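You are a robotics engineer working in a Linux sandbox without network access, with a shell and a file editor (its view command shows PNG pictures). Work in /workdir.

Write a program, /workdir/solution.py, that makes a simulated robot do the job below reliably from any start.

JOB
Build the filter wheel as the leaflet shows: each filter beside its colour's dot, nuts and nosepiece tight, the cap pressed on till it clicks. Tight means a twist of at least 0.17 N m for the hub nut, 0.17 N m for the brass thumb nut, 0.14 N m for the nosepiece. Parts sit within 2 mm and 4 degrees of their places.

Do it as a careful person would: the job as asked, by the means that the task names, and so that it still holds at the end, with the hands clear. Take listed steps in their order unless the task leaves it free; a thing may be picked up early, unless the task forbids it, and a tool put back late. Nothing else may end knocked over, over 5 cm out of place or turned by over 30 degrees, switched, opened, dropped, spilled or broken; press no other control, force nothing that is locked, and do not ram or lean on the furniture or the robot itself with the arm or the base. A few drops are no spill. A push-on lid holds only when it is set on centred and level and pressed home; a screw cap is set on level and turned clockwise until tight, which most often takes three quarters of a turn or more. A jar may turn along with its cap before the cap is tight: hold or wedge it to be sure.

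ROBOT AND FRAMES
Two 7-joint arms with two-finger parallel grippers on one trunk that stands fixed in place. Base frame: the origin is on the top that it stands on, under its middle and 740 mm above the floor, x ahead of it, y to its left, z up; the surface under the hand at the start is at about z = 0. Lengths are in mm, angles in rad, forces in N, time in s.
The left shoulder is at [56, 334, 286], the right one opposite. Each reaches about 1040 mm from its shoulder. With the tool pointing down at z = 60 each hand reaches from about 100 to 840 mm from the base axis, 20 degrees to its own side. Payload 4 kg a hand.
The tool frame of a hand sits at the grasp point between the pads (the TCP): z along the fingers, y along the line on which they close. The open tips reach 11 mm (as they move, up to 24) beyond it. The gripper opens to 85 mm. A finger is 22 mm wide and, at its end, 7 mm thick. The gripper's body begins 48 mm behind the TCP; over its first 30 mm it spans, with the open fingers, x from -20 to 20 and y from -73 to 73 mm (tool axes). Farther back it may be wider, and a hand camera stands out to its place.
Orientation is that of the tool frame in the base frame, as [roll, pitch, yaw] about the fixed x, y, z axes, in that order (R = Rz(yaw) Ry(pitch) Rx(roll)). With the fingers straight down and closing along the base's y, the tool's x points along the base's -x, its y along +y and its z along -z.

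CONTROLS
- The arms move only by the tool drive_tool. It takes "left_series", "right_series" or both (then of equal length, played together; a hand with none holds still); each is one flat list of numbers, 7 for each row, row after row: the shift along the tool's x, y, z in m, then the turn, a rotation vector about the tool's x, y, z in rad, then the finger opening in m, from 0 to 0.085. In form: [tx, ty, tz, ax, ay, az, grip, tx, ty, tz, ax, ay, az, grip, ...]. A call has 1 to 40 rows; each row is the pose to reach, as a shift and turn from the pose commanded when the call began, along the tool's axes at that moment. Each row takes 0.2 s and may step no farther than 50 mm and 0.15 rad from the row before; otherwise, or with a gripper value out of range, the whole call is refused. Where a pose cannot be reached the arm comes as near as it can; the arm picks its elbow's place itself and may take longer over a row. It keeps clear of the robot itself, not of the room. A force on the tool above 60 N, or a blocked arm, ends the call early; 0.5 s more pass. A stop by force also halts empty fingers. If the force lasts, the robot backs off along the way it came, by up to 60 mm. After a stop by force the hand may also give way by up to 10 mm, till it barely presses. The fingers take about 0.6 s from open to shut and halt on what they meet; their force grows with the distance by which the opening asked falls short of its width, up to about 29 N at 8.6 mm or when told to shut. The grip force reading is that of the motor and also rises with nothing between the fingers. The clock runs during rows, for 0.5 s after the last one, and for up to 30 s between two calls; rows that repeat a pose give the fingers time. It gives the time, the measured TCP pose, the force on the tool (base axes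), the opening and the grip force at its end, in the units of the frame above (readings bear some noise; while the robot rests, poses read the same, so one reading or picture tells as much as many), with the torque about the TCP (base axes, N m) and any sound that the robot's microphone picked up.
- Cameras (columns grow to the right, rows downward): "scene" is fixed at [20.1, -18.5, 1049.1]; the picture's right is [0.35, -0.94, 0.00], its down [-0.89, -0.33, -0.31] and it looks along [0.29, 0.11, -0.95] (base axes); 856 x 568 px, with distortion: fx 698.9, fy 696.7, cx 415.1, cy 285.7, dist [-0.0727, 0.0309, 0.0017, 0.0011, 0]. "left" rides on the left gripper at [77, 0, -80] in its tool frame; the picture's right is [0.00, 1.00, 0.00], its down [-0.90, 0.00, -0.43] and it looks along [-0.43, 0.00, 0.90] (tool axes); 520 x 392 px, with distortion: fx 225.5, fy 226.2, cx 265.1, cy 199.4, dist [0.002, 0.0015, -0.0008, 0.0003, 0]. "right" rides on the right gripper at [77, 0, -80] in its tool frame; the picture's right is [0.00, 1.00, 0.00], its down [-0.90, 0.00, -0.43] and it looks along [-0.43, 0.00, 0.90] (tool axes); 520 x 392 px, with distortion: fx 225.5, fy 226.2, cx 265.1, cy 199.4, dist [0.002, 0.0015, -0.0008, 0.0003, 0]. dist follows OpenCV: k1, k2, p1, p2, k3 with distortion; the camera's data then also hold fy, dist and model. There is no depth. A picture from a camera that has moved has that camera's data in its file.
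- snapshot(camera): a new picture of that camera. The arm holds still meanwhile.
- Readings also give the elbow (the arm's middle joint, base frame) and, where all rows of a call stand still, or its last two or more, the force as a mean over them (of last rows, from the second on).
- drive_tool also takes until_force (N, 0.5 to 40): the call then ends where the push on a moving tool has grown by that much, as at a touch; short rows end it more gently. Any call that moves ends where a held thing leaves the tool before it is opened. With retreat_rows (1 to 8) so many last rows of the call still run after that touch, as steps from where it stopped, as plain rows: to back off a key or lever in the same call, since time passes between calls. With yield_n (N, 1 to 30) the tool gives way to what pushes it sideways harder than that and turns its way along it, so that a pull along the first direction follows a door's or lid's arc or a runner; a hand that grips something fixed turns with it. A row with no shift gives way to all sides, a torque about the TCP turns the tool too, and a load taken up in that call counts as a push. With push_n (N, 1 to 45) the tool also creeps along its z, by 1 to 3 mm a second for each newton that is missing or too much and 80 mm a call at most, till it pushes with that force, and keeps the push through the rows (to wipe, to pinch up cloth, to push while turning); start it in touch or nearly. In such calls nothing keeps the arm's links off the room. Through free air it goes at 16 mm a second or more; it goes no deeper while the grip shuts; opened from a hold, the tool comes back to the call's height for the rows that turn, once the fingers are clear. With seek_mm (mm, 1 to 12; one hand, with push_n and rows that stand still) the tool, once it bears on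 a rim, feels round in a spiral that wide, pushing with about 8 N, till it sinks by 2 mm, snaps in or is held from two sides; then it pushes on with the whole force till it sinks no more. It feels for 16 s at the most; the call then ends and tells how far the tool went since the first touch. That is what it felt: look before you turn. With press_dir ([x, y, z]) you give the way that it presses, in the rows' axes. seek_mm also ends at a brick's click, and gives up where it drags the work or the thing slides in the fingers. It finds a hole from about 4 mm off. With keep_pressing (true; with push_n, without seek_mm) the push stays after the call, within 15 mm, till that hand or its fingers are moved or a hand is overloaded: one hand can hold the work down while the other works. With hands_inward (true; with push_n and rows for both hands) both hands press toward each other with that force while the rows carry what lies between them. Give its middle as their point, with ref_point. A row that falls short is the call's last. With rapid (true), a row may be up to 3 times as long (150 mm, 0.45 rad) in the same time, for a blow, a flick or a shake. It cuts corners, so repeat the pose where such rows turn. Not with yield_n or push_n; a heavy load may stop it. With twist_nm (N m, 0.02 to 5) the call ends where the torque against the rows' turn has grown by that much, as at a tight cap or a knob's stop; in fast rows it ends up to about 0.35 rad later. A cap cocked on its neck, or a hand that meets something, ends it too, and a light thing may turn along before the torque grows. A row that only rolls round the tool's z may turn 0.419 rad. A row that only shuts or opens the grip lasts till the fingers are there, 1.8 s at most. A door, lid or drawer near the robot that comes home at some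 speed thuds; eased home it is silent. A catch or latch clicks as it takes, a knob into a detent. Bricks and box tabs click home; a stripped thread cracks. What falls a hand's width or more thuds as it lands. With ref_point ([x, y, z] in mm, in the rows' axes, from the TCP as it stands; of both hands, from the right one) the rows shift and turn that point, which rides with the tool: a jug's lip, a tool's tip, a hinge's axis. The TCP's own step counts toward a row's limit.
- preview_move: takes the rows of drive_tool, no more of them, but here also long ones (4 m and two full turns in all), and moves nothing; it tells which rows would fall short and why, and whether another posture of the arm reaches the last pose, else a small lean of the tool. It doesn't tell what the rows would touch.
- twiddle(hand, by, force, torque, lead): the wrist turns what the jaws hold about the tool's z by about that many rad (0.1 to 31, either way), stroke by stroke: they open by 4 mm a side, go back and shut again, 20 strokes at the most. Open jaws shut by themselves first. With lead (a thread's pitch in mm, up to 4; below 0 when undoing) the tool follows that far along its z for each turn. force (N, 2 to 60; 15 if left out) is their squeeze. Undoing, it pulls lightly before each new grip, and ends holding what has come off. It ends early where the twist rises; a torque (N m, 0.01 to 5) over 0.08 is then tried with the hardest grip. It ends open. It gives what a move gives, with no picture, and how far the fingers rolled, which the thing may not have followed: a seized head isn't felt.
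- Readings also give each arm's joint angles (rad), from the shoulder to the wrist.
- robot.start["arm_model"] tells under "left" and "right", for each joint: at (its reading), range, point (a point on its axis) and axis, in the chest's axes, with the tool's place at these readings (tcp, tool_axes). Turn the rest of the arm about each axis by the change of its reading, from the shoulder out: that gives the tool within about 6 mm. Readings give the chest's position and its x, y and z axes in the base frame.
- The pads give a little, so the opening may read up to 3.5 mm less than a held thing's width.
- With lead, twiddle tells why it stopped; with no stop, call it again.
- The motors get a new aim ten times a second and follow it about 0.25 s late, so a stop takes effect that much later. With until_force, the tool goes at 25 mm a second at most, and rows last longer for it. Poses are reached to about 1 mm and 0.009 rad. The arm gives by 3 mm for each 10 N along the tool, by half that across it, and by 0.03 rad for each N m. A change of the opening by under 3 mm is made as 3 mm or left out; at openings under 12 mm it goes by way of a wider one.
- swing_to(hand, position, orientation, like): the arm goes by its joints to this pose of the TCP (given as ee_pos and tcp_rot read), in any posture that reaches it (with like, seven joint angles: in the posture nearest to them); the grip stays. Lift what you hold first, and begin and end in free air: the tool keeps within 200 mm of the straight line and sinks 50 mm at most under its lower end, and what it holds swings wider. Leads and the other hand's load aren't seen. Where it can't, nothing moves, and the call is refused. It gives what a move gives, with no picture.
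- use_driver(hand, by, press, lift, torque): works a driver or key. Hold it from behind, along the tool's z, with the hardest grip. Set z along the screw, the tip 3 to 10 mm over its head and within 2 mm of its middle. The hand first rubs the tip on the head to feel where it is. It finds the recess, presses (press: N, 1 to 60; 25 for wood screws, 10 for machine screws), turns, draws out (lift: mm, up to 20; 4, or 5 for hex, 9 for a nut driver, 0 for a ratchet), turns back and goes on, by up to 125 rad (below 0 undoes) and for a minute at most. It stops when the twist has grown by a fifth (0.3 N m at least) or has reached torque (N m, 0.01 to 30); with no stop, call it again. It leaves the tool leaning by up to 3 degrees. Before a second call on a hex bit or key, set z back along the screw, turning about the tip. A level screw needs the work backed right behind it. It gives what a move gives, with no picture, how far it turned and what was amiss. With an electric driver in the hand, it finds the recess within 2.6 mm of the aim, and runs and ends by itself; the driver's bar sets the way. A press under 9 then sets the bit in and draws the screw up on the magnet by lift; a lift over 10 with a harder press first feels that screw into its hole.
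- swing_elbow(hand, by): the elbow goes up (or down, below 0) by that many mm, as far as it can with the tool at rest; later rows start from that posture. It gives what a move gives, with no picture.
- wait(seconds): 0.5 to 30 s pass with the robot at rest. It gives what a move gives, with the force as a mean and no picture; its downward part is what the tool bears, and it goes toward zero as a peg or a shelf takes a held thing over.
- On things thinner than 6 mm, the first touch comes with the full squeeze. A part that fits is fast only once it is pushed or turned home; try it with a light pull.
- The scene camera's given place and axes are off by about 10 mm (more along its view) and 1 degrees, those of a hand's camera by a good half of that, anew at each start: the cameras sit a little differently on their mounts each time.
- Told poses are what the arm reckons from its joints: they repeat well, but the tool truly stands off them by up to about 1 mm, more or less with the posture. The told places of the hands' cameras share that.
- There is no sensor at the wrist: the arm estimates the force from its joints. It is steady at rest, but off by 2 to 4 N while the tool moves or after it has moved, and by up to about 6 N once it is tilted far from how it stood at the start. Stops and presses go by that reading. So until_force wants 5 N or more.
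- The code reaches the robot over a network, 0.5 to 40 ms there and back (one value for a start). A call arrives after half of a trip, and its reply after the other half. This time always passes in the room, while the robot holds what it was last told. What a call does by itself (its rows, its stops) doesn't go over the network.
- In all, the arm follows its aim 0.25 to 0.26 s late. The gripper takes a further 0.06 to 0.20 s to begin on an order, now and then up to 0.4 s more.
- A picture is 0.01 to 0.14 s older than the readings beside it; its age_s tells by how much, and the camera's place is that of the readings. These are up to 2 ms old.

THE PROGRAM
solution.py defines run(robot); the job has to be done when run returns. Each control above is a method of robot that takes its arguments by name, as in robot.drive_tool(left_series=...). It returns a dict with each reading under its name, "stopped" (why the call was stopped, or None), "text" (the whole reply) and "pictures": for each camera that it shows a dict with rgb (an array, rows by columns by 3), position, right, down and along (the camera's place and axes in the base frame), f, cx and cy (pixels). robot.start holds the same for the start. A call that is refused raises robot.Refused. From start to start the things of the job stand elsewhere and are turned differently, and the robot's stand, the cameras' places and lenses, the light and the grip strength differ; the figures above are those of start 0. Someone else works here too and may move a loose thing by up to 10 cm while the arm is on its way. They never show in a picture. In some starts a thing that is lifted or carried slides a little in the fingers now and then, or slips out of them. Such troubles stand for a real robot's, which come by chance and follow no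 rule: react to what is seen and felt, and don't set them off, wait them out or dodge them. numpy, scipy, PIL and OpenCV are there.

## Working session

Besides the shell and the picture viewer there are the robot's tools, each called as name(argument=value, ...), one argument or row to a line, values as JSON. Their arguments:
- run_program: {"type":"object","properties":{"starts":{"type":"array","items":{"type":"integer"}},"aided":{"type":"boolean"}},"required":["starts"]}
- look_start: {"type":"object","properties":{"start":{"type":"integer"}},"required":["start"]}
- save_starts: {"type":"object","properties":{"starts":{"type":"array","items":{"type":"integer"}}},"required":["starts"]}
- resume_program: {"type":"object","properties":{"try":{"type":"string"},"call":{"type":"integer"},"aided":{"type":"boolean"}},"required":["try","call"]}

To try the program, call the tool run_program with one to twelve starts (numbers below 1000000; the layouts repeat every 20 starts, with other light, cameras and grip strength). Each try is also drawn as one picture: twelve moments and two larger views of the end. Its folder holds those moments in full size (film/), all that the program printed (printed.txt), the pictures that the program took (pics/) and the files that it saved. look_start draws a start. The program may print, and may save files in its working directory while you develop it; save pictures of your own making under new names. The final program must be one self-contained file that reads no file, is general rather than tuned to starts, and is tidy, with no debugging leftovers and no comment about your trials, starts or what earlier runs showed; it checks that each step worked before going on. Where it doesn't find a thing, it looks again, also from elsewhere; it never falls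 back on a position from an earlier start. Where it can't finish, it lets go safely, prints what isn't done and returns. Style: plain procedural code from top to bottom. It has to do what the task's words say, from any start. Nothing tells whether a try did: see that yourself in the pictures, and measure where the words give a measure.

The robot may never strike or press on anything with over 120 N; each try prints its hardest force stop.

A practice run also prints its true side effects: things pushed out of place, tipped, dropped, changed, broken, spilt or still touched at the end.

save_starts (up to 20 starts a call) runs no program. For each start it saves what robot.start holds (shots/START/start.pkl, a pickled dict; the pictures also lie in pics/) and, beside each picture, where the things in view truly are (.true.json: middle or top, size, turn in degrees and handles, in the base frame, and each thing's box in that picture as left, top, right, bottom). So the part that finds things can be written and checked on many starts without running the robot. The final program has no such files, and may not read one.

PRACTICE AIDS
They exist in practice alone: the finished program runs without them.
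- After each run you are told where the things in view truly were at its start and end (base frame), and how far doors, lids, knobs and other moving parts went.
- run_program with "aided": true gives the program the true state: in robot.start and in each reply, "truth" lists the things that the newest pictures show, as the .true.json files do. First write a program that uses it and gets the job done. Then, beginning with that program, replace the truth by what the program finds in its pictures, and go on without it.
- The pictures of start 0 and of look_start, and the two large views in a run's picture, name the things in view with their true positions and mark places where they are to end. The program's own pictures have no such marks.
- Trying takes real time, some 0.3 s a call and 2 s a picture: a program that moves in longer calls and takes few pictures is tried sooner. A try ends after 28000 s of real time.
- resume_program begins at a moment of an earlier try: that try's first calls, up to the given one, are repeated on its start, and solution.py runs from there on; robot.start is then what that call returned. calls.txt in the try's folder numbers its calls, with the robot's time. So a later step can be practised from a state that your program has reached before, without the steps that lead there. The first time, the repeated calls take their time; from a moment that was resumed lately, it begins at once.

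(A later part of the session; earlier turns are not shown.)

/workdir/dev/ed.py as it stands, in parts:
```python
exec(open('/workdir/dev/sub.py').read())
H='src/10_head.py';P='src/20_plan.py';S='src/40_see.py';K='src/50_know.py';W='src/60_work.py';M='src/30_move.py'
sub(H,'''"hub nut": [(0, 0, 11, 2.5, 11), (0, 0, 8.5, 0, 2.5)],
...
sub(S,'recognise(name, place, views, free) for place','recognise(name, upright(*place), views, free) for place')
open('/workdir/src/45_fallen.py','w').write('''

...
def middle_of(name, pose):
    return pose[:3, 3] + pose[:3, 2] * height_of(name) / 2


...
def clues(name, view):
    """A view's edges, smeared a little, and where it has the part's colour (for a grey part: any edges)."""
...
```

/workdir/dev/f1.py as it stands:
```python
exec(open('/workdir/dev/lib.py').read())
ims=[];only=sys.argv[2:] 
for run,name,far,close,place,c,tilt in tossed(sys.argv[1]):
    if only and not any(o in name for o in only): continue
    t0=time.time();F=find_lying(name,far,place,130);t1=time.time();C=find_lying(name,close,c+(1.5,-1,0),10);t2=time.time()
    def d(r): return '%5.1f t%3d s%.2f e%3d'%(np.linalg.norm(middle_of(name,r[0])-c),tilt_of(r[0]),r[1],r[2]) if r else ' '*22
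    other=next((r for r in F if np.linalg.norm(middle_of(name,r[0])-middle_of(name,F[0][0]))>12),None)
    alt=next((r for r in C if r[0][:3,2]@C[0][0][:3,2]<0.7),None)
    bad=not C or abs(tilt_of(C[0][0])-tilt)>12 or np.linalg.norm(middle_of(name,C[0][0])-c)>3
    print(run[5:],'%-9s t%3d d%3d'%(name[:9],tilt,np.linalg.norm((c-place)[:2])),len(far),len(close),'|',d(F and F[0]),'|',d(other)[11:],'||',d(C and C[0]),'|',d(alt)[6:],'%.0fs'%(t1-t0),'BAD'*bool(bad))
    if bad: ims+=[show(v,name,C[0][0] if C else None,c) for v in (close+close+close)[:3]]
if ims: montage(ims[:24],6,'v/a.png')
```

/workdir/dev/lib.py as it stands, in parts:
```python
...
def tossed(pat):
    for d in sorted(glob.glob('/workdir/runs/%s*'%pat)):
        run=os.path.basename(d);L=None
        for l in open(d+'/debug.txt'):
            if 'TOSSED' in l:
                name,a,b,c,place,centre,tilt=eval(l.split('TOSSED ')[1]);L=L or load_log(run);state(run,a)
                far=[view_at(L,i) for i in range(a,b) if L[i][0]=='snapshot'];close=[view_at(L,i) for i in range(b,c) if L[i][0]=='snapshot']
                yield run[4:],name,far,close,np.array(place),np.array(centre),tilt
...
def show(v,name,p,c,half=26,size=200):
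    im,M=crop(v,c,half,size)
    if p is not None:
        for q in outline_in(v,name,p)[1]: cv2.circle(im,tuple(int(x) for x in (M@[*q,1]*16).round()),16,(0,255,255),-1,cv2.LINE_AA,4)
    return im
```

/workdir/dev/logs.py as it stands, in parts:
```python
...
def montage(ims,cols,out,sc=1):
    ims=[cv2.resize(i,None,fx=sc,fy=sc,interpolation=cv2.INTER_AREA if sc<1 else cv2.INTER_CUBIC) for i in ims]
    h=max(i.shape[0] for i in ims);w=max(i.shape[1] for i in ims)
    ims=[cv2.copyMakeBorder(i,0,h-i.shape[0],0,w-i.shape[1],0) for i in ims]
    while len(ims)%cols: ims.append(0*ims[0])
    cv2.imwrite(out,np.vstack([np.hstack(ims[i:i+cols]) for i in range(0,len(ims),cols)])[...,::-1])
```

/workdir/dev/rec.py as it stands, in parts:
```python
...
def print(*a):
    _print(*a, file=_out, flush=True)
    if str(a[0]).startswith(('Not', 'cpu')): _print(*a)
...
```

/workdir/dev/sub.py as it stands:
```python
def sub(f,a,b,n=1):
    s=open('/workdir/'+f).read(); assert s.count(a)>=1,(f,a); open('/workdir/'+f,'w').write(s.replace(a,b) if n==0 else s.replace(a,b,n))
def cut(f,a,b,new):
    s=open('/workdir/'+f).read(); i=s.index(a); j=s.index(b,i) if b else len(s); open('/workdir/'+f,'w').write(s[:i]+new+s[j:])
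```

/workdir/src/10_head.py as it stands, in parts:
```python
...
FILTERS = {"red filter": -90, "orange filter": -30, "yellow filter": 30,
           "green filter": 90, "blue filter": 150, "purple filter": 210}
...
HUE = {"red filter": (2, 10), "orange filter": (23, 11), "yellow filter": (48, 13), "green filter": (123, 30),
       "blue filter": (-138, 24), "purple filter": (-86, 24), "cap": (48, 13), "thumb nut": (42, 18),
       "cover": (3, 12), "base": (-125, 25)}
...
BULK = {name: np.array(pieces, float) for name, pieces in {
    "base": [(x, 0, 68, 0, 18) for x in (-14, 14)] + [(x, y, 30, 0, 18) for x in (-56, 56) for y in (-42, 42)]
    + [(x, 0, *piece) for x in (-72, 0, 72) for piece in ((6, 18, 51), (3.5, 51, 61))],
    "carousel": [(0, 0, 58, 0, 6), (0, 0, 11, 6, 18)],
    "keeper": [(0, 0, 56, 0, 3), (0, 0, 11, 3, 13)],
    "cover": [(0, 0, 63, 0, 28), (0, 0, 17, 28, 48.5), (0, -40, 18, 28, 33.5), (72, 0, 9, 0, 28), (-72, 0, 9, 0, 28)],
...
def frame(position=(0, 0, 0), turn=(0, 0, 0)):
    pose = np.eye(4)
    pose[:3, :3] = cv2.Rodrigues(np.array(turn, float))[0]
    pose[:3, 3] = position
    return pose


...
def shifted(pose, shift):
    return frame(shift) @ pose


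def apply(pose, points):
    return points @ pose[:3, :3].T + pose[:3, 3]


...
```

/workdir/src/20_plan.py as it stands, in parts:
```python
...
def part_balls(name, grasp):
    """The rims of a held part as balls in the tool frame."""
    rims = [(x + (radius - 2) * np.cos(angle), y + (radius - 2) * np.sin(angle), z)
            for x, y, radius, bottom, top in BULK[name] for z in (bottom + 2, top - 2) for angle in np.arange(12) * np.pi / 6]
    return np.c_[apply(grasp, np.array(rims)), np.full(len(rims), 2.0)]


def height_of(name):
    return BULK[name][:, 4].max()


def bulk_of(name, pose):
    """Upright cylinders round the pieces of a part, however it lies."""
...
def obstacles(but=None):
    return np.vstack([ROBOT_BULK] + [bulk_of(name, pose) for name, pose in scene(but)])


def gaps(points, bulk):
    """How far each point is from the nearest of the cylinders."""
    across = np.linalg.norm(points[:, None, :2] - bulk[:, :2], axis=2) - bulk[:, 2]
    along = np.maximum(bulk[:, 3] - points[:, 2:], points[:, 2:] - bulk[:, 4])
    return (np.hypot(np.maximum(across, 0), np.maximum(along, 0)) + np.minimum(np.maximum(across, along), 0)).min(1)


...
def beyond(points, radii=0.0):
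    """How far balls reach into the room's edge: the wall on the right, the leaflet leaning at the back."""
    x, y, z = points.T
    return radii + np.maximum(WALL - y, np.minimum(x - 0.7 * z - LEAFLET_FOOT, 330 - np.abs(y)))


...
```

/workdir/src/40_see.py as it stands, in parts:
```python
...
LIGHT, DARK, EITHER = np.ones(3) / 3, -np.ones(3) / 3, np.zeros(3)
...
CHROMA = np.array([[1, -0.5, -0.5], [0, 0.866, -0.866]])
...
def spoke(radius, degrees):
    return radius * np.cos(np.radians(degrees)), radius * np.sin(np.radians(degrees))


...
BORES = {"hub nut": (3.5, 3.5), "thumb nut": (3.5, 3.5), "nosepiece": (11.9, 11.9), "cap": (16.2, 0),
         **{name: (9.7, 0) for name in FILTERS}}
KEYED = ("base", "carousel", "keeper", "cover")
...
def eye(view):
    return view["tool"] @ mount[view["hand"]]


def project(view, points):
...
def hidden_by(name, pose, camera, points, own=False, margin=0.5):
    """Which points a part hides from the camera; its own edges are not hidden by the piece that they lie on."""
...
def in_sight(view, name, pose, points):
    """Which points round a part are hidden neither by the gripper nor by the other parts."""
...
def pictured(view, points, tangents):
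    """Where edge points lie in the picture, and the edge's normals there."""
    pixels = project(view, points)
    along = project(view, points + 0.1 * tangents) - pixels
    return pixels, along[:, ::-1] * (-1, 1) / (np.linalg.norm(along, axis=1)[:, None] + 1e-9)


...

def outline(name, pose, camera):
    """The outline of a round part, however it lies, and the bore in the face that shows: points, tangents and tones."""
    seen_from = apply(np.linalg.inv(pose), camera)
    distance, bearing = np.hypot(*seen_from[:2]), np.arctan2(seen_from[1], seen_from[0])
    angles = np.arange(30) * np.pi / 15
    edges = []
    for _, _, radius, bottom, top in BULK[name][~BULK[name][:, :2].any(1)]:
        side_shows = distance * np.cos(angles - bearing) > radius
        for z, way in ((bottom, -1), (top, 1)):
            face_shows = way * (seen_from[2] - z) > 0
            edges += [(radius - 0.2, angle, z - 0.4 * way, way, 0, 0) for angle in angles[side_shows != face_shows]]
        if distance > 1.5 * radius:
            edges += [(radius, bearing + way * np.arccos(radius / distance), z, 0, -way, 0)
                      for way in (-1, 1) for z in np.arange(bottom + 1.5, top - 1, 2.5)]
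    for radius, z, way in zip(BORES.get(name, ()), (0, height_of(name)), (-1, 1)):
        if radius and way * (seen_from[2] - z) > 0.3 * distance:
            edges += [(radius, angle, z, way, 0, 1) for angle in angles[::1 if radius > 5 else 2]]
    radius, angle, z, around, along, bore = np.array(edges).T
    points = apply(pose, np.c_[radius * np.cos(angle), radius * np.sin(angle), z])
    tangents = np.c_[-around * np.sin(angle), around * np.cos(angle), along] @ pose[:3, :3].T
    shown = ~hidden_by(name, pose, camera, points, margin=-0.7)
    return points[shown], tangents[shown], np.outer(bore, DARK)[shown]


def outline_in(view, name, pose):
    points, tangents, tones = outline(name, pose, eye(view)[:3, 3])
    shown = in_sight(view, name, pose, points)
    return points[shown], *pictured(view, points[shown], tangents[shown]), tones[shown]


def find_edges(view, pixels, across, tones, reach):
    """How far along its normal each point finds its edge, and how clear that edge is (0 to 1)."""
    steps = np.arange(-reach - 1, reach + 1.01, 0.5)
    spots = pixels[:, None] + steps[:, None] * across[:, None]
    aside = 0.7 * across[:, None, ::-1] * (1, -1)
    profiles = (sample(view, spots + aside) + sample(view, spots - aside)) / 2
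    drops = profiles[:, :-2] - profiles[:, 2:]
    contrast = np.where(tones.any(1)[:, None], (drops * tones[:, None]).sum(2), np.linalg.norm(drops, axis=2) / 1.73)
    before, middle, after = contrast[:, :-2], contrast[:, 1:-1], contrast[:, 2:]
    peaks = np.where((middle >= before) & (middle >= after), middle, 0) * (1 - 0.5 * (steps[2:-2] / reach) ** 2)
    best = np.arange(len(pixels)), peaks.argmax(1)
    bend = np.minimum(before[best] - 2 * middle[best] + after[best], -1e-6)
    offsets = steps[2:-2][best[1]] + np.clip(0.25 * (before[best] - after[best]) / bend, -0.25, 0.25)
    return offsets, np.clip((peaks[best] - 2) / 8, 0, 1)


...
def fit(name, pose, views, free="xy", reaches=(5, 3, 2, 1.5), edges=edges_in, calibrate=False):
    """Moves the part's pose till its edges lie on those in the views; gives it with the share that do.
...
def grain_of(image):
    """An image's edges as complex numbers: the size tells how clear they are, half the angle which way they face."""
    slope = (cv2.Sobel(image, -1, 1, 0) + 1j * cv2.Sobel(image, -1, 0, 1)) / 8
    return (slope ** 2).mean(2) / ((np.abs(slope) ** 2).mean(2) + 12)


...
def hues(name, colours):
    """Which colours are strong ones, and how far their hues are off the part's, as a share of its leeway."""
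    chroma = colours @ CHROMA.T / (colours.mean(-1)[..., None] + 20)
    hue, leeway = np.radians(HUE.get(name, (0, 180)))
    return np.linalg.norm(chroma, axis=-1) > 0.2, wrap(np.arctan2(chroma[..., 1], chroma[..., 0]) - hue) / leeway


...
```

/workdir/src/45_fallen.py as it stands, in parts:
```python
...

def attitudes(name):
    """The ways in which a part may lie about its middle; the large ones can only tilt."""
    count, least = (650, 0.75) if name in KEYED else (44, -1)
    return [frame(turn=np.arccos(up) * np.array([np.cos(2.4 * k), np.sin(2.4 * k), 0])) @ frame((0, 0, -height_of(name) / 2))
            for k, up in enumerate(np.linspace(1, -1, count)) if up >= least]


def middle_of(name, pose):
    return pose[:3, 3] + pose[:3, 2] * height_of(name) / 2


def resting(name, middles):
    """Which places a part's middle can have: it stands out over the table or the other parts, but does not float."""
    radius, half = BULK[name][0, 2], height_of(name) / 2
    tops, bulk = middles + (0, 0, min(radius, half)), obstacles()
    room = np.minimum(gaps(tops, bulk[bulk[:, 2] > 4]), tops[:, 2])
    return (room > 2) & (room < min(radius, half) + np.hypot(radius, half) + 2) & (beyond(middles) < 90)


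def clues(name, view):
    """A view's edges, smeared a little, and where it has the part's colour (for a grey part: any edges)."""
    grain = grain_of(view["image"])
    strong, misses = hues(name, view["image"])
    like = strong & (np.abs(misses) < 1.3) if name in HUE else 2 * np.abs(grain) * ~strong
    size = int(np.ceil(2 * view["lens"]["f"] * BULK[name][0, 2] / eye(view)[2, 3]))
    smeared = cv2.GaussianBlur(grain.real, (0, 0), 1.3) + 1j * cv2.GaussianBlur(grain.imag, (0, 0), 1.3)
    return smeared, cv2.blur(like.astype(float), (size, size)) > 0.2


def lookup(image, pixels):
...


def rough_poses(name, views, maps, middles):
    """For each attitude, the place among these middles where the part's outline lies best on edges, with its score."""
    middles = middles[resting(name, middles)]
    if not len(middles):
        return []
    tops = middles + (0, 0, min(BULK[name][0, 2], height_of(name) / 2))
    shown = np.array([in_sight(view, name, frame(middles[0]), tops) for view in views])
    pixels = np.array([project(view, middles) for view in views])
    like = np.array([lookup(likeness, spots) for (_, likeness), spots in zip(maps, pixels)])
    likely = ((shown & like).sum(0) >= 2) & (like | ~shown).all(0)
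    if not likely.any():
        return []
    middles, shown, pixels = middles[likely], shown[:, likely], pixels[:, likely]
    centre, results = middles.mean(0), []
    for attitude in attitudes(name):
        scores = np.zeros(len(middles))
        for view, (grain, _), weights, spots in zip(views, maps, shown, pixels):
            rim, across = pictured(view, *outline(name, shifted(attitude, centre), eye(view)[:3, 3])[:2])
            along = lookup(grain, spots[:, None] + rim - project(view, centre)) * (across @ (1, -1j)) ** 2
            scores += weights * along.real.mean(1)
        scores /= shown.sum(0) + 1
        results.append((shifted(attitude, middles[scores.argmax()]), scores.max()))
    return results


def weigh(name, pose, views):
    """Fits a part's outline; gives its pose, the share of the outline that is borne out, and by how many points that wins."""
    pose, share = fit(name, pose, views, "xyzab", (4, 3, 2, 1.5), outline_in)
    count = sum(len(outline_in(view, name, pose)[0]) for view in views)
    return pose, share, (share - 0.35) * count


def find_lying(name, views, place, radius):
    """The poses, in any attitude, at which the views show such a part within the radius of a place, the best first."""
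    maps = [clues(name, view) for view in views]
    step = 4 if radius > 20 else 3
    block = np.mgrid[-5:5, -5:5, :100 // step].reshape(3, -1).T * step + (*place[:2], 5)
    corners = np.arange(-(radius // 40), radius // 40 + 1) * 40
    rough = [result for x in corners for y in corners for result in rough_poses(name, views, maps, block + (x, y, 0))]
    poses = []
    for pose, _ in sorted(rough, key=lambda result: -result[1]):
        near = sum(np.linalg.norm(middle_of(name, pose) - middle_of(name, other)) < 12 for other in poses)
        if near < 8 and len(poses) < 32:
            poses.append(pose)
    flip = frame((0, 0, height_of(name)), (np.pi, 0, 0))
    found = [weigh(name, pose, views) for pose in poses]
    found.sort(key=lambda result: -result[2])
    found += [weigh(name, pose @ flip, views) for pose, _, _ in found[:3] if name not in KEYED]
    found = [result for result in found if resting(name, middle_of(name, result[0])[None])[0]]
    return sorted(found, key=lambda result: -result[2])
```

View /workdir/v/a.png

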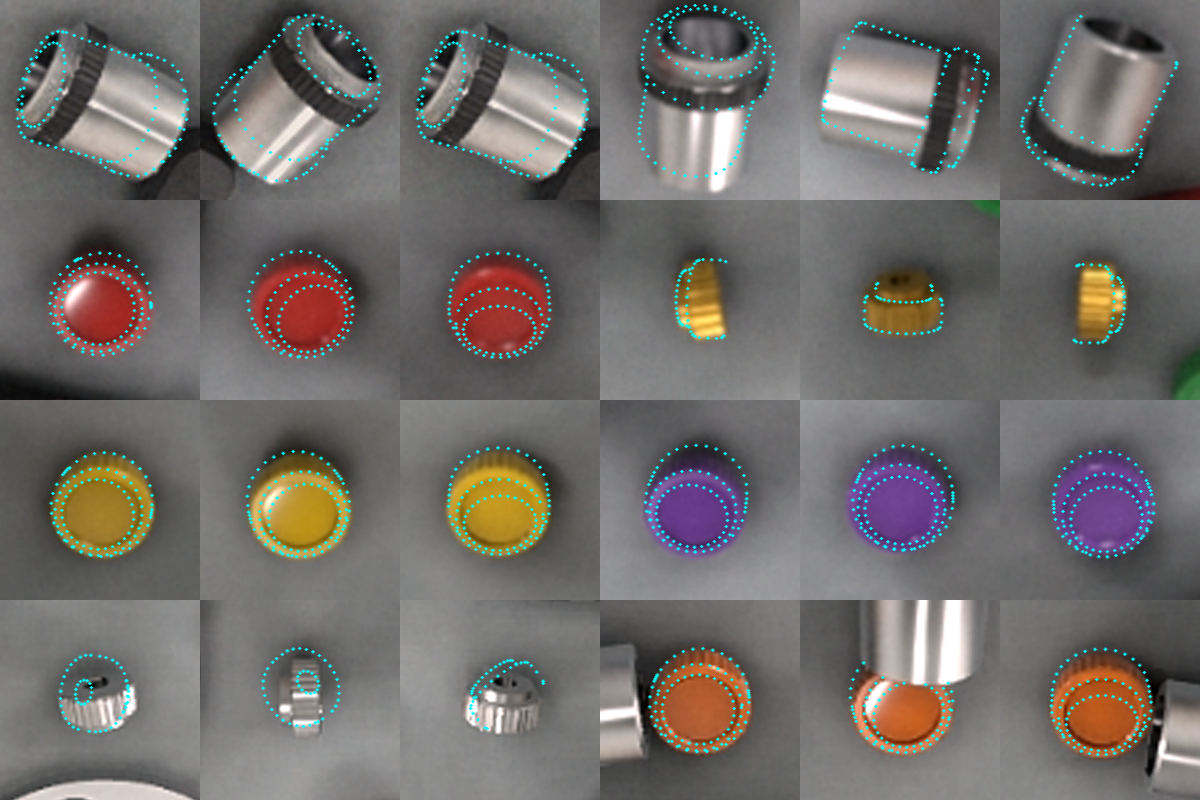

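```bash
cd /workdir && cat > dev/f2.py <<'E'
exec(open('/workdir/dev/lib.py').read())
ims=[]
for run,name,far,close,place,c,tilt in tossed('021'):
    if (run[5:],name) in (('81','nosepiece'),('81','hub nut'),('83','red filter')) or (run[5:],name,round(tilt))==('79','thumb nut',90):
        best=[]
        for a in np.radians(np.arange(0,360,15)):
            p=frame(c,np.radians(tilt)*np.array([np.cos(a),np.sin(a),0]))@frame((0,0,-height_of(name)/2))
            p,s=fit(name,p,close,'xyz',(3,2,1.5),outline_in);best.append((s,a,p))
        s,a,p=max(best,key=lambda b:b[0]);print(run,name,s,np.degrees(a),middle_of(name,p)-c,c)
        ims+=[show(v,name,p,c,30 if name=='nosepiece' else 17,330) for v in close]
montage(ims,3,'v/a.png')
E
python3 dev/f2.py
```

```text
start79 thumb nut 0.5380863629727549 345.0 [0.67 0.47 0.19] [194. 177.  11.]
start81 hub nut 0.5281803439967311 330.0 [0.59 0.19 0.11] [382.  95.  11.]
start81 nosepiece 0.5007952670574337 210.00000000000003 [-1.06 -0.5  -1.27] [ 312. -162.   17.]
start83 red filter 0.7793433758018077 0.0 [-0.09 -0.17  0.03] [324.  41.  26.]
```

View /workdir/v/a.png

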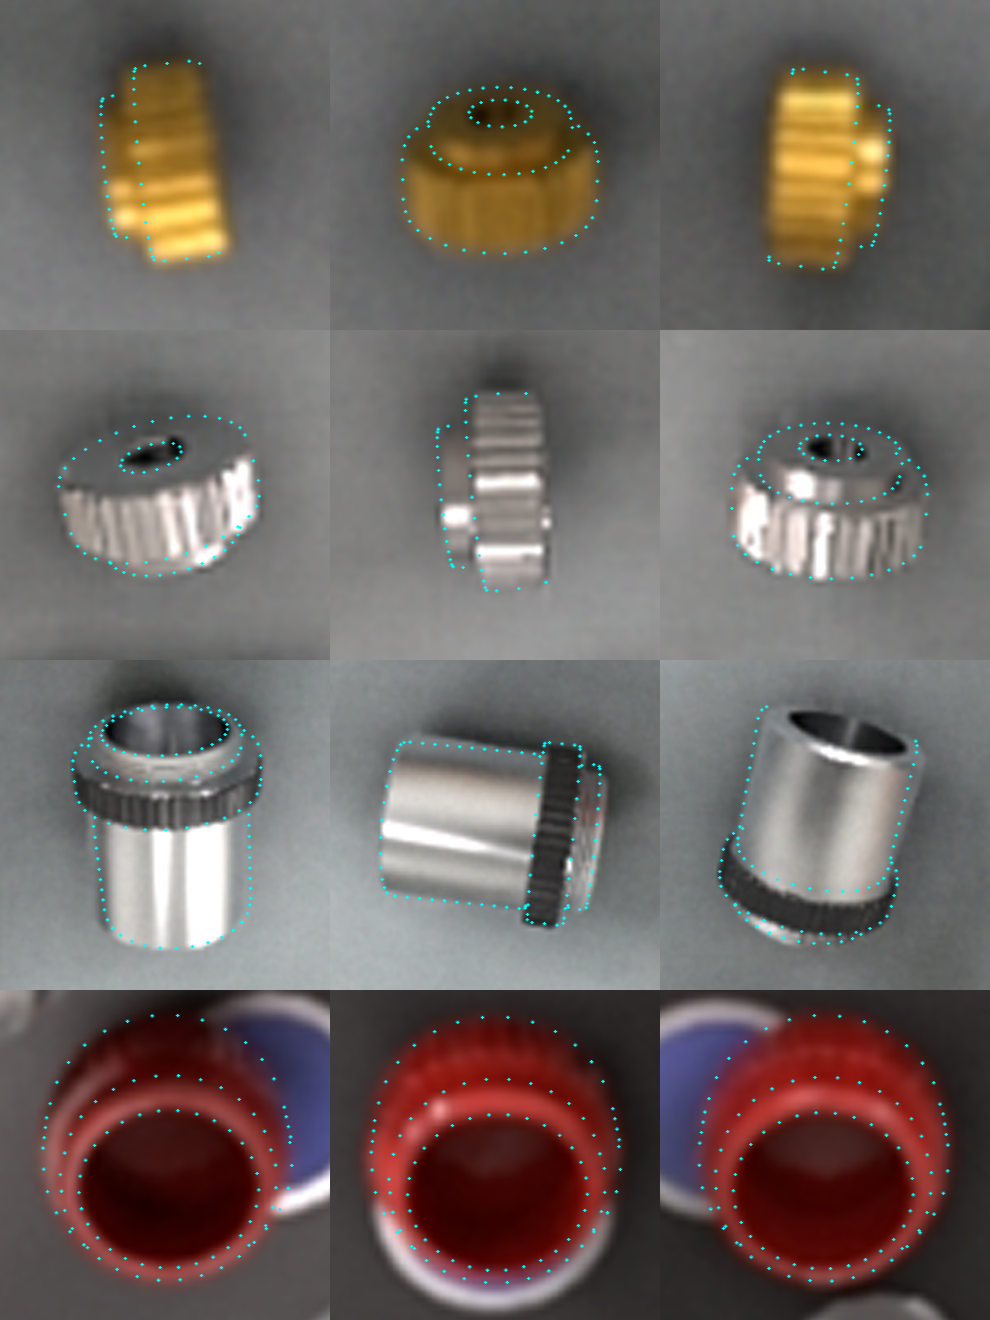

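```bash
cd /workdir && cp -r src src_021 && python3 - <<'E'
exec(open('dev/sub.py').read())
sub('src/40_see.py','''         **{name: (9.7, 0) for name in FILTERS}}''','''         **{name: (9.7, 10.8) for name in FILTERS}}''')
cut('src/40_see.py','def outline(name','def outline_in','''def outline(name, pose, camera):
    """The rims and sides that show on a round part, however it lies: points, tangents and tones."""
    seen_from = apply(np.linalg.inv(pose), camera)
    distance, bearing = np.hypot(*seen_from[:2]), np.arctan2(seen_from[1], seen_from[0])
    angles = np.arange(30) * np.pi / 15
    edges = []
    for _, _, radius, bottom, top in BULK[name][~BULK[name][:, :2].any(1)]:
        side_shows = distance * np.cos(angles - bearing) > radius
        for z, way in ((bottom, -1), (top, 1)):
            face_shows = way * (seen_from[2] - z) > 0
            shows = side_shows | face_shows if name not in HUE or CREASE else side_shows != face_shows
            edges += [(radius - 0.2, angle, z, way, 0, 0) for angle in angles[shows]]
        if distance > 1.5 * radius:
            edges += [(radius, bearing + way * np.arccos(radius / distance), z, 0, -way, 0)
                      for way in (-1, 1) for z in np.arange(bottom + 1.5, top - 1, 2.5)]
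    for radius, z, way in zip(BORES.get(name, ()), (0, height_of(name)), (-1, 1)):
        if radius and way * (seen_from[2] - z) > 0.3 * distance:
            edges += [(radius, angle, z, way, 0, name not in FILTERS or z == 0) for angle in angles[::1 if radius > 5 else 2]]
    radius, angle, z, around, along, bore = np.array(edges).T
    points = apply(pose, np.c_[radius * np.cos(angle), radius * np.sin(angle), z])
    tangents = np.c_[-around * np.sin(angle), around * np.cos(angle), along] @ pose[:3, :3].T
    shown = ~hidden_by(name, pose, camera, points, margin=-0.7)
    points -= 0.3 * np.outer(around, pose[:3, 2])
    return points[shown], tangents[shown], np.outer(bore, DARK)[shown]


CREASE = False
CW = 1.0
''')
sub('src/40_see.py','''    contrast = np.where(tones.any(1)[:, None], (drops * tones[:, None]).sum(2), np.linalg.norm(drops, axis=2) / 1.73)''',
'''    any_change = np.hypot(drops.mean(2), CW * np.linalg.norm(drops @ CHROMA.T, axis=2))
    contrast = np.where(tones.any(1)[:, None], (drops * tones[:, None]).sum(2), any_change)''')
cut('src/45_fallen.py','def attitudes','def clues','''def attitudes(name):
    """The ways in which a part may lie about its middle, most of them on its side; the large ones can only tilt."""
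    tilts = [(0, 1), (7, 6), (14, 12), (21, 18), (28, 24), (35, 30)] if name in KEYED else \\
        [(0, 1), (30, 6), (62, 14), (92, 30), (120, 10), (150, 6), (180, 1)]
    return [frame(turn=(*spoke(np.radians(tilt), 360 * k / count), 0)) @ frame((0, 0, -height_of(name) / 2))
            for tilt, count in tilts for k in range(count)]


def middle_of(name, pose):
    return pose[:3, 3] + pose[:3, 2] * height_of(name) / 2


def floating(name, pose):
    """How far a part would hang in the air, or sink into the table."""
    rims = part_balls(name, pose)[:, :3]
    return min(abs(bulk_of(name, pose)[:, 3].min()), max(gaps(rims, obstacles()).min() - 4, 0) + max(-rims[:, 2].min(), 0))


''')
cut('src/45_fallen.py','def rough_poses','def find_lying','''def rough_poses(name, views, maps, middles):
    """For each attitude, the place among these middles where the part's outline lies best on edges, with its score."""
    radius, half = BULK[name][0, 2], height_of(name) / 2
    tops, bulk = middles + (0, 0, min(radius, half)), obstacles()
    room = gaps(tops, bulk[bulk[:, 2] > 4])
    propped = room < min(radius, half) + np.hypot(radius, half)
    likely = (room > 2) & (propped | (middles[:, 2] < np.hypot(radius, half) + 2)) & (beyond(middles) < 90)
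    middles, tops, propped = middles[likely], tops[likely], propped[likely]
    if not len(middles):
        return []
    shown = np.array([in_sight(view, name, frame(middles[0]), tops) for view in views])
    pixels = np.array([project(view, middles) for view in views])
    like = np.array([lookup(likeness, spots) for (_, likeness), spots in zip(maps, pixels)])
    likely = ((shown & like).sum(0) >= 2) & (like | ~shown).all(0)
    centre, results = middles.mean(0), []
    for attitude in attitudes(name):
        over_table = middles[:, 2] + bulk_of(name, attitude)[:, 3].min()
        tried = likely & (over_table > -2.5) & (propped | (over_table < 2.5))
        if tried.any():
            scores = 0
            for view, (grain, _), weights, spots in zip(views, maps, shown[:, tried], pixels[:, tried]):
                rim, across = pictured(view, *outline(name, shifted(attitude, centre), eye(view)[:3, 3])[:2])
                along = lookup(grain, spots[:, None] + rim - project(view, centre)) * (across @ (1, -1j)) ** 2
                scores += weights * along.real.mean(1) / (shown[:, tried].sum(0) + 1)
            results.append((shifted(attitude, middles[tried][scores.argmax()]), scores.max()))
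    return results


def weigh(name, pose, views):
    """Fits a part's outline; gives its pose, the share of the outline that is borne out, and by how many points that wins."""
    pose, share = fit(name, pose, views, "xyzab", (4, 3, 2, 1.5), outline_in)
    count = sum(len(outline_in(view, name, pose)[0]) for view in views)
    return pose, share, (share - 0.35) * count - 12 * max(floating(name, pose) - 1.5, 0)


''')
sub('src/45_fallen.py','''    found = [result for result in found if resting(name, middle_of(name, result[0])[None])[0]]
''','')
sub('dev/f1.py',"ims=[];only=sys.argv[2:] ","ims=[];only=sys.argv[2:];exec(os.environ.get('X',''));OUT=os.environ.get('O','a')")
sub('dev/f1.py',"'v/a.png'","'v/%s.png'%OUT")
E
export OMP_NUM_THREADS=1 OPENBLAS_NUM_THREADS=1
(O=a python3 dev/f1.py 021 > v/a.txt 2>&1 &  X='CREASE=True' O=b python3 dev/f1.py 021 > v/b.txt 2>&1; wait); grep -v "thumb nut t  0\|thumb nut t180\|cap  " v/a.txt | sort -k2,2; echo; grep -v "nose\|hub\|thumb nut t  0\|thumb nut t180\|cap  " v/b.txt | sort -k2,2; grep -c BAD v/a.txt v/b.txt
```

```text
77 blue filt t  0 d  0 3 3 |   5.0 t 24 s0.62 e 59 |             ||   0.8 t  2 s0.77 e 88 | t168 s0.59 e 70 1s 
79 blue filt t  0 d  3 3 3 |   4.1 t168 s0.62 e 80 |             ||   0.7 t  1 s0.76 e 89 | t165 s0.59 e 68 1s 
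80 blue filt t 90 d 14 2 2 |   2.2 t 59 s0.80 e 44 | s0.22 e-14 ||   0.9 t 88 s0.71 e 54 | t 90 s0.41 e  8 2s 
82 green fil t  0 d  5 3 3 |   4.9 t166 s0.60 e 71 |             ||   1.7 t  2 s0.72 e 82 | t168 s0.61 e 75 1s 
83 green fil t  0 d  1 3 3 |   4.5 t171 s0.60 e 64 | s0.18 e-108 ||   1.2 t  0 s0.67 e 69 | t165 s0.55 e 57 2s 
76 hub nut   t  0 d  6 3 3 |   0.7 t  2 s0.71 e 68 | s0.56 e 23 ||   1.5 t  1 s0.69 e 65 | t178 s0.36 e -6 9s 
77 hub nut   t  0 d 43 3 3 |   1.8 t  6 s0.84 e 80 | s0.55 e 27 ||   1.4 t  5 s0.72 e 67 | t175 s0.40 e 13 8s 
78 hub nut   t180 d 39 3 3 |   1.4 t175 s0.74 e125 | s0.66 e 25 ||   0.4 t176 s0.77 e137 | t  2 s0.64 e 43 10s 
79 hub nut   t180 d 42 3 3 |   0.7 t171 s0.62 e 87 | s0.67 e 29 ||   1.0 t176 s0.64 e 96 | t 25 s0.56 e 33 7s 
80 hub nut   t  0 d  4 3 3 |   1.4 t  2 s0.70 e 66 | s0.68 e 64 ||   0.9 t  5 s0.66 e 57 | t162 s0.41 e 18 11s 
80 hub nut   t  0 d  6 3 3 |   1.1 t  5 s0.76 e 76 | s0.94 e 48 ||   1.8 t  1 s0.69 e 63 | t174 s0.34 e -3 6s 
81 hub nut   t 90 d  8 3 3 | 131.4 t170 s0.53 e 49 | s0.47 e 33 ||   3.0 t 31 s0.42 e 14 | t147 s0.39 e 11 12s BAD
82 hub nut   t  0 d  7 3 3 |   2.1 t  1 s0.78 e 82 | s0.49 e 30 ||   2.4 t  3 s0.67 e 59 | t176 s0.37 e  0 10s 
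83 hub nut   t  0 d  7 3 3 |   2.3 t  4 s0.80 e 77 | s0.65 e 10 ||   1.7 t  5 s0.64 e 50 | t176 s0.36 e -4 10s 
76 nosepiece t  0 d  1 3 3 |   0.5 t  0 s0.83 e189 | s0.31 e-17 ||   0.2 t  0 s0.62 e105 | t179 s0.48 e 56 12s 
77 nosepiece t 94 d 36 3 3 | 105.6 t  3 s0.52 e 32 | s0.41 e 24 ||   1.1 t 94 s0.50 e 56 | t 87 s0.27 e-43 23s 
78 nosepiece t 94 d 46 2 2 |   1.1 t 93 s0.67 e 87 | s0.35 e -3 ||   1.1 t 94 s0.68 e 88 | t 88 s0.40 e  8 12s 
79 nosepiece t 94 d 37 3 3 |  80.5 t 27 s0.50 e 27 | s0.34 e -4 ||   0.9 t 96 s0.41 e 23 | t 89 s0.24 e-41 17s 
80 nosepiece t  0 d  6 3 3 |   1.4 t  2 s0.80 e179 | s0.58 e 45 ||   1.2 t  1 s0.67 e128 | t179 s0.46 e 48 16s 
81 nosepiece t 94 d 36 3 3 | 127.2 t  3 s0.54 e 37 | s0.43 e 10 ||   1.4 t 93 s0.64 e104 | t 88 s0.32 e-31 18s 
82 nosepiece t 94 d 32 3 3 |  95.4 t 23 s0.64 e 53 | s0.47 e 31 ||   1.8 t 94 s0.59 e 93 | t 86 s0.33 e-12 18s 
83 nosepiece t 94 d 42 3 3 |   1.2 t 92 s0.45 e 38 | s0.23 e-42 ||   1.7 t 95 s0.44 e 28 | t 88 s0.21 e-49 13s 
77 orange fi t  0 d  2 3 3 |   4.5 t172 s0.65 e 80 | s0.16 e-32 ||   0.9 t  4 s0.75 e 78 | t169 s0.60 e 72 2s 
79 orange fi t  0 d  1 3 3 |   4.0 t167 s0.66 e 91 | s0.15 e-35 ||   0.4 t  2 s0.82 e103 | t166 s0.58 e 67 2s 
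81 orange fi t  0 d  6 3 3 |   4.1 t176 s0.64 e 83 | s0.38 e  3 ||   0.8 t  1 s0.91 e110 | t167 s0.65 e 79 3s 
77 purple fi t 66 d 14 3 3 |   0.8 t 63 s0.69 e 85 | s0.45 e 18 ||   1.6 t 70 s0.57 e 48 | t 31 s0.38 e  7 2s 
80 purple fi t  0 d  2 3 3 |   5.6 t 26 s0.58 e 52 | s0.07 e-57 ||   3.7 t165 s0.52 e 48 | t  4 s0.55 e 33 2s BAD
83 purple fi t  0 d  5 3 3 |   5.0 t 24 s0.59 e 54 | s0.07 e-56 ||   0.8 t  1 s0.64 e 64 | t164 s0.54 e 54 2s 
79 red filte t  0 d  4 3 3 |   5.0 t 28 s0.60 e 57 | s0.50 e 31 ||   0.6 t  0 s0.71 e 79 | t170 s0.51 e 46 7s 
81 red filte t  0 d  6 2 2 |   2.6 t156 s0.68 e 53 | s0.24 e-13 ||   3.0 t166 s0.68 e 66 | t  9 s0.75 e 26 1s BAD
82 red filte t  0 d  6 3 3 |   4.4 t168 s0.52 e 51 | s0.46 e 21 ||   2.3 t  1 s0.62 e 60 | t165 s0.53 e 53 7s 
83 red filte t180 d 46 3 3 |   0.7 t178 s0.79 e130 | s0.71 e 61 ||   0.3 t179 s0.80 e128 | t  9 s0.69 e 73 4s 
79 thumb nut t 90 d  9 3 3 |   3.1 t137 s0.48 e 32 |             ||   0.9 t 94 s0.73 e 70 | t 89 s0.55 e 35 1s 
80 yellow fi t  0 d  5 3 3 |   4.2 t161 s0.55 e 57 | s0.12 e-41 ||   0.7 t  2 s0.80 e 97 | t167 s0.63 e 80 2s 
82 yellow fi t  0 d  6 3 3 |   5.1 t 36 s0.61 e 58 | s0.63 e 37 ||   0.5 t  2 s0.79 e 97 | t166 s0.58 e 67 3s 

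77 blue filt t  0 d  0 3 3 |   3.8 t170 s0.57 e 82 | s0.26 e-124 ||   0.6 t  1 s0.80 e116 | t168 s0.60 e 91 1s 
79 blue filt t  0 d  3 3 3 |   3.8 t170 s0.62 e101 | s0.34 e -2 ||   0.9 t  0 s0.82 e121 | t165 s0.57 e 80 2s 
80 blue filt t 90 d 14 2 2 |   3.8 t 41 s0.50 e 28 | s0.27 e-16 ||   0.8 t 88 s0.64 e 52 | t 73 s0.36 e  2 2s 
82 green fil t  0 d  5 3 3 |   1.3 t  1 s0.77 e101 | s0.27 e-130 ||   1.7 t  2 s0.75 e105 | t165 s0.54 e 72 1s 
83 green fil t  0 d  1 3 3 |   3.8 t172 s0.59 e 89 | s0.15 e-60 ||   0.9 t  1 s0.73 e 97 | t164 s0.50 e 55 2s 
77 orange fi t  0 d  2 3 3 |   4.9 t176 s0.72 e113 | s0.20 e-40 ||   0.4 t  1 s0.89 e139 | t172 s0.57 e 81 2s 
79 orange fi t  0 d  1 3 3 |   4.2 t171 s0.63 e101 | s0.16 e-44 ||   0.5 t  0 s0.87 e135 | t168 s0.58 e 84 2s 
81 orange fi t  0 d  6 3 3 |   4.0 t176 s0.66 e111 | s0.57 e 42 ||   0.8 t  3 s0.91 e128 | t169 s0.65 e 98 3s 
77 purple fi t 66 d 14 3 3 |   0.9 t 66 s0.66 e 82 | s0.45 e 23 ||   1.3 t 70 s0.60 e 65 | t 40 s0.32 e-10 3s 
80 purple fi t  0 d  2 3 3 |   1.2 t  4 s0.61 e 63 | s0.12 e-53 ||   1.4 t  2 s0.69 e 88 | t163 s0.46 e 41 2s 
83 purple fi t  0 d  5 3 3 |   3.8 t170 s0.54 e 71 | s0.09 e-79 ||   0.6 t  2 s0.72 e 94 | t165 s0.51 e 58 2s 
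79 red filte t  0 d  4 3 3 |   5.2 t 27 s0.59 e 64 | s0.64 e 40 ||   0.6 t  1 s0.76 e106 | t169 s0.50 e 55 7s 
81 red filte t  0 d  6 2 2 |   3.0 t159 s0.68 e 81 | s0.25 e-17 ||   1.0 t  2 s0.85 e 80 | t164 s0.65 e 75 2s 
82 red filte t  0 d  6 3 3 |   4.8 t168 s0.55 e 75 | s0.62 e 31 ||   2.3 t  2 s0.71 e 93 | t164 s0.52 e 61 8s 
83 red filte t180 d 46 3 3 |   0.7 t179 s0.75 e152 | s0.66 e 58 ||   0.3 t177 s0.71 e130 | t  8 s0.63 e 70 5s 
79 thumb nut t 90 d  9 3 3 |   3.2 t140 s0.48 e 42 | s0.14 e-54 ||   3.7 t 89 s0.55 e 42 | t139 s0.38 e  8 2s BAD
80 yellow fi t  0 d  5 3 3 |   3.6 t169 s0.56 e 79 | s0.16 e-43 ||   0.5 t  2 s0.90 e142 | t171 s0.54 e 69 2s 
82 yellow fi t  0 d  6 3 3 |   4.5 t176 s0.58 e 87 | s0.66 e 46 ||   0.6 t  0 s0.82 e122 | t165 s0.54 e 72 3s 
v/a.txt:3
v/b.txt:2
```

```bash
cd /workdir && python3 - <<'E'
exec(open('dev/sub.py').read())
sub('src/40_see.py','''            shows = side_shows | face_shows if name not in HUE or CREASE else side_shows != face_shows
            edges += [(radius - 0.2, angle, z, way, 0, 0) for angle in angles[shows]]''','''            edges += [(radius - 0.2, angle, z, way, 0, 0) for angle in angles[side_shows | face_shows]]''')
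sub('src/40_see.py','CREASE = False\n','')
E
cat > dev/f2.py <<'E'
exec(open('/workdir/dev/lib.py').read())
ims=[]
for run,name,far,close,place,c,tilt in tossed('021'):
    if name in ('nosepiece','hub nut') and 60<tilt<120:
        best=[]
        for a in np.radians(np.arange(0,360,15)):
            p=frame(c,np.radians(tilt)*np.array([np.cos(a),np.sin(a),0]))@frame((0,0,-height_of(name)/2))
            p,s=fit(name,p,close,'xyz',(3,2,1.5),outline_in);best.append((s,a,p))
        s,a,p=max(best,key=lambda b:b[0]);print(run,name,s,np.degrees(a),middle_of(name,p)-c,'far',weigh(name,p,far)[1:],'close',weigh(name,p,close)[1:])
        for V in far,close:
            lk=[]
            for v in V:
                grain=grain_of(v['image']);strong,_=hues(name,v['image']);size=int(np.ceil(2*225*BULK[name][0,2]/eye(v)[2,3]))
                lk.append(lookup(cv2.blur(2*np.abs(grain)*~strong,(size,size)),project(v,c[None]))[0])
            maps=[clues(name,v) for v in V]
            R=rough_poses(name,V,maps,np.mgrid[-5:5,-5:5,:25].reshape(3,-1).T*4+(*c[:2]+1,5))
            R.sort(key=lambda r:-r[1]);print('  like',np.array(lk),[(round(r[1],2),round(np.linalg.norm(middle_of(name,r[0])-c)),round(np.degrees(np.arccos(r[0][:3,2]@p[:3,2])))) for r in R[:6]])
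        ims+=[show(v,name,p,c,50 if name=='nosepiece' else 30,200) for v in (far+far)[:3]]
montage(ims,6,'v/a.png')
E
python3 dev/f2.py | sed 's/np.float64//g'
```

```text
start77 nosepiece 0.3498298010288071 210.00000000000003 [-1.17 -0.36 -0.97] far (0.4551290125224275, (37.93895581206417)) close (0.47034789642642927, (42.65423035748002))
  like [1.66 1.58 1.45] [((0.22), 16, 78), ((0.2), 1, 6), ((0.19), 16, 98), ((0.19), 13, 87), ((0.18), 7, 86), ((0.17), 10, 94)]
  like [1.54 1.31 1.31] [((0.27), 1, 6), ((0.19), 1, 18), ((0.18), 1, 6), ((0.15), 7, 94), ((0.15), 13, 98), ((0.15), 14, 78)]
start78 nosepiece 0.6083897762944496 165.0 [ 0.61 -0.09 -0.26] far (0.6483081856934276, (75.76813299702053)) close (0.6742102911548938, 88.18519919413113)
  like [1.51 1.54] [((0.23), 1, 4), ((0.22), 12, 114), ((0.21), 15, 91), ((0.2), 5, 9), ((0.2), 15, 66), ((0.19), 11, 123)]
  like [1.36 1.27] [((0.21), 1, 4), ((0.18), 1, 9), ((0.16), 15, 93), ((0.16), 8, 91), ((0.15), 14, 105), ((0.15), 19, 66)]
start79 nosepiece 0.5103982745244476 210.00000000000003 [-0.13 -0.1   0.09] far (0.5135930319707841, (64.9257168805717)) close (0.44018817231845775, 33.730376447103204)
  like [1.55 1.56 1.38] [((0.2), 1, 6), ((0.19), 18, 78), ((0.19), 11, 108), ((0.18), 13, 98), ((0.18), 10, 94), ((0.18), 1, 6)]
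  like [1.38 1.27 1.14] [((0.27), 1, 6), ((0.23), 1, 6), ((0.17), 1, 18), ((0.15), 12, 98), ((0.14), 12, 32), ((0.14), 10, 84)]
start81 hub nut 0.5475318413217699 330.0 [ 0.57  0.15 -0.66] far (0.6058141952971596, 59.34889330894104) close (0.6354483886489751, 65.3676810006153)
  like [1.41 1.36 1.47] [((0.19), 7, 90), ((0.17), 6, 90), ((0.17), 2, 64), ((0.17), 4, 116), ((0.16), 7, 90), ((0.16), 4, 90)]
  like [1.12 1.08 1.23] [((0.14), 7, 90), ((0.13), 2, 6), ((0.12), 2, 64), ((0.12), 4, 64), ((0.12), 4, 116), ((0.12), 2, 90)]
start81 nosepiece 0.49261058331189095 210.00000000000003 [-0.94 -0.59 -1.34] far (0.578548224463673, 87.30542174512311) close (0.6256272946137722, (96.55204687493543))
  like [1.64 1.55 1.53] [((0.21), 13, 98), ((0.21), 1, 6), ((0.2), 14, 78), ((0.18), 13, 87), ((0.17), 4, 6), ((0.17), 11, 87)]
  like [1.47 1.36 1.3 ] [((0.25), 1, 6), ((0.19), 4, 6), ((0.16), 11, 98), ((0.15), 1, 18), ((0.15), 16, 78), ((0.14), 9, 94)]
start82 nosepiece 0.3508517341049396 210.00000000000003 [ 0.66 -0.69 -0.7 ] far (0.5770334225353109, (85.33625526474324)) close (0.585062786781933, 90.02904733748035)
  like [1.59 1.52 1.46] [((0.21), 1, 6), ((0.18), 5, 6), ((0.18), 11, 108), ((0.17), 17, 78), ((0.17), 13, 94), ((0.16), 6, 86)]
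  like [1.39 1.18 1.27] [((0.27), 1, 6), ((0.18), 1, 6), ((0.17), 3, 18), ((0.14), 7, 94), ((0.14), 15, 27), ((0.14), 10, 38)]
start83 nosepiece 0.323280310390843 180.0 [ 1.3   0.67 -0.74] far (0.4507687263559837, 40.2067218160375) close (0.41193449456745435, (16.12926198937144))
  like [1.38 1.55 1.55] [((0.23), 1, 2), ((0.21), 1, 12), ((0.19), 13, 103), ((0.18), 8, 86), ((0.18), 19, 72), ((0.18), 8, 94)]
  like [1.2  1.36 1.23] [((0.25), 1, 2), ((0.21), 3, 12), ((0.17), 9, 103), ((0.15), 10, 94), ((0.13), 13, 81), ((0.13), 18, 72)]
```

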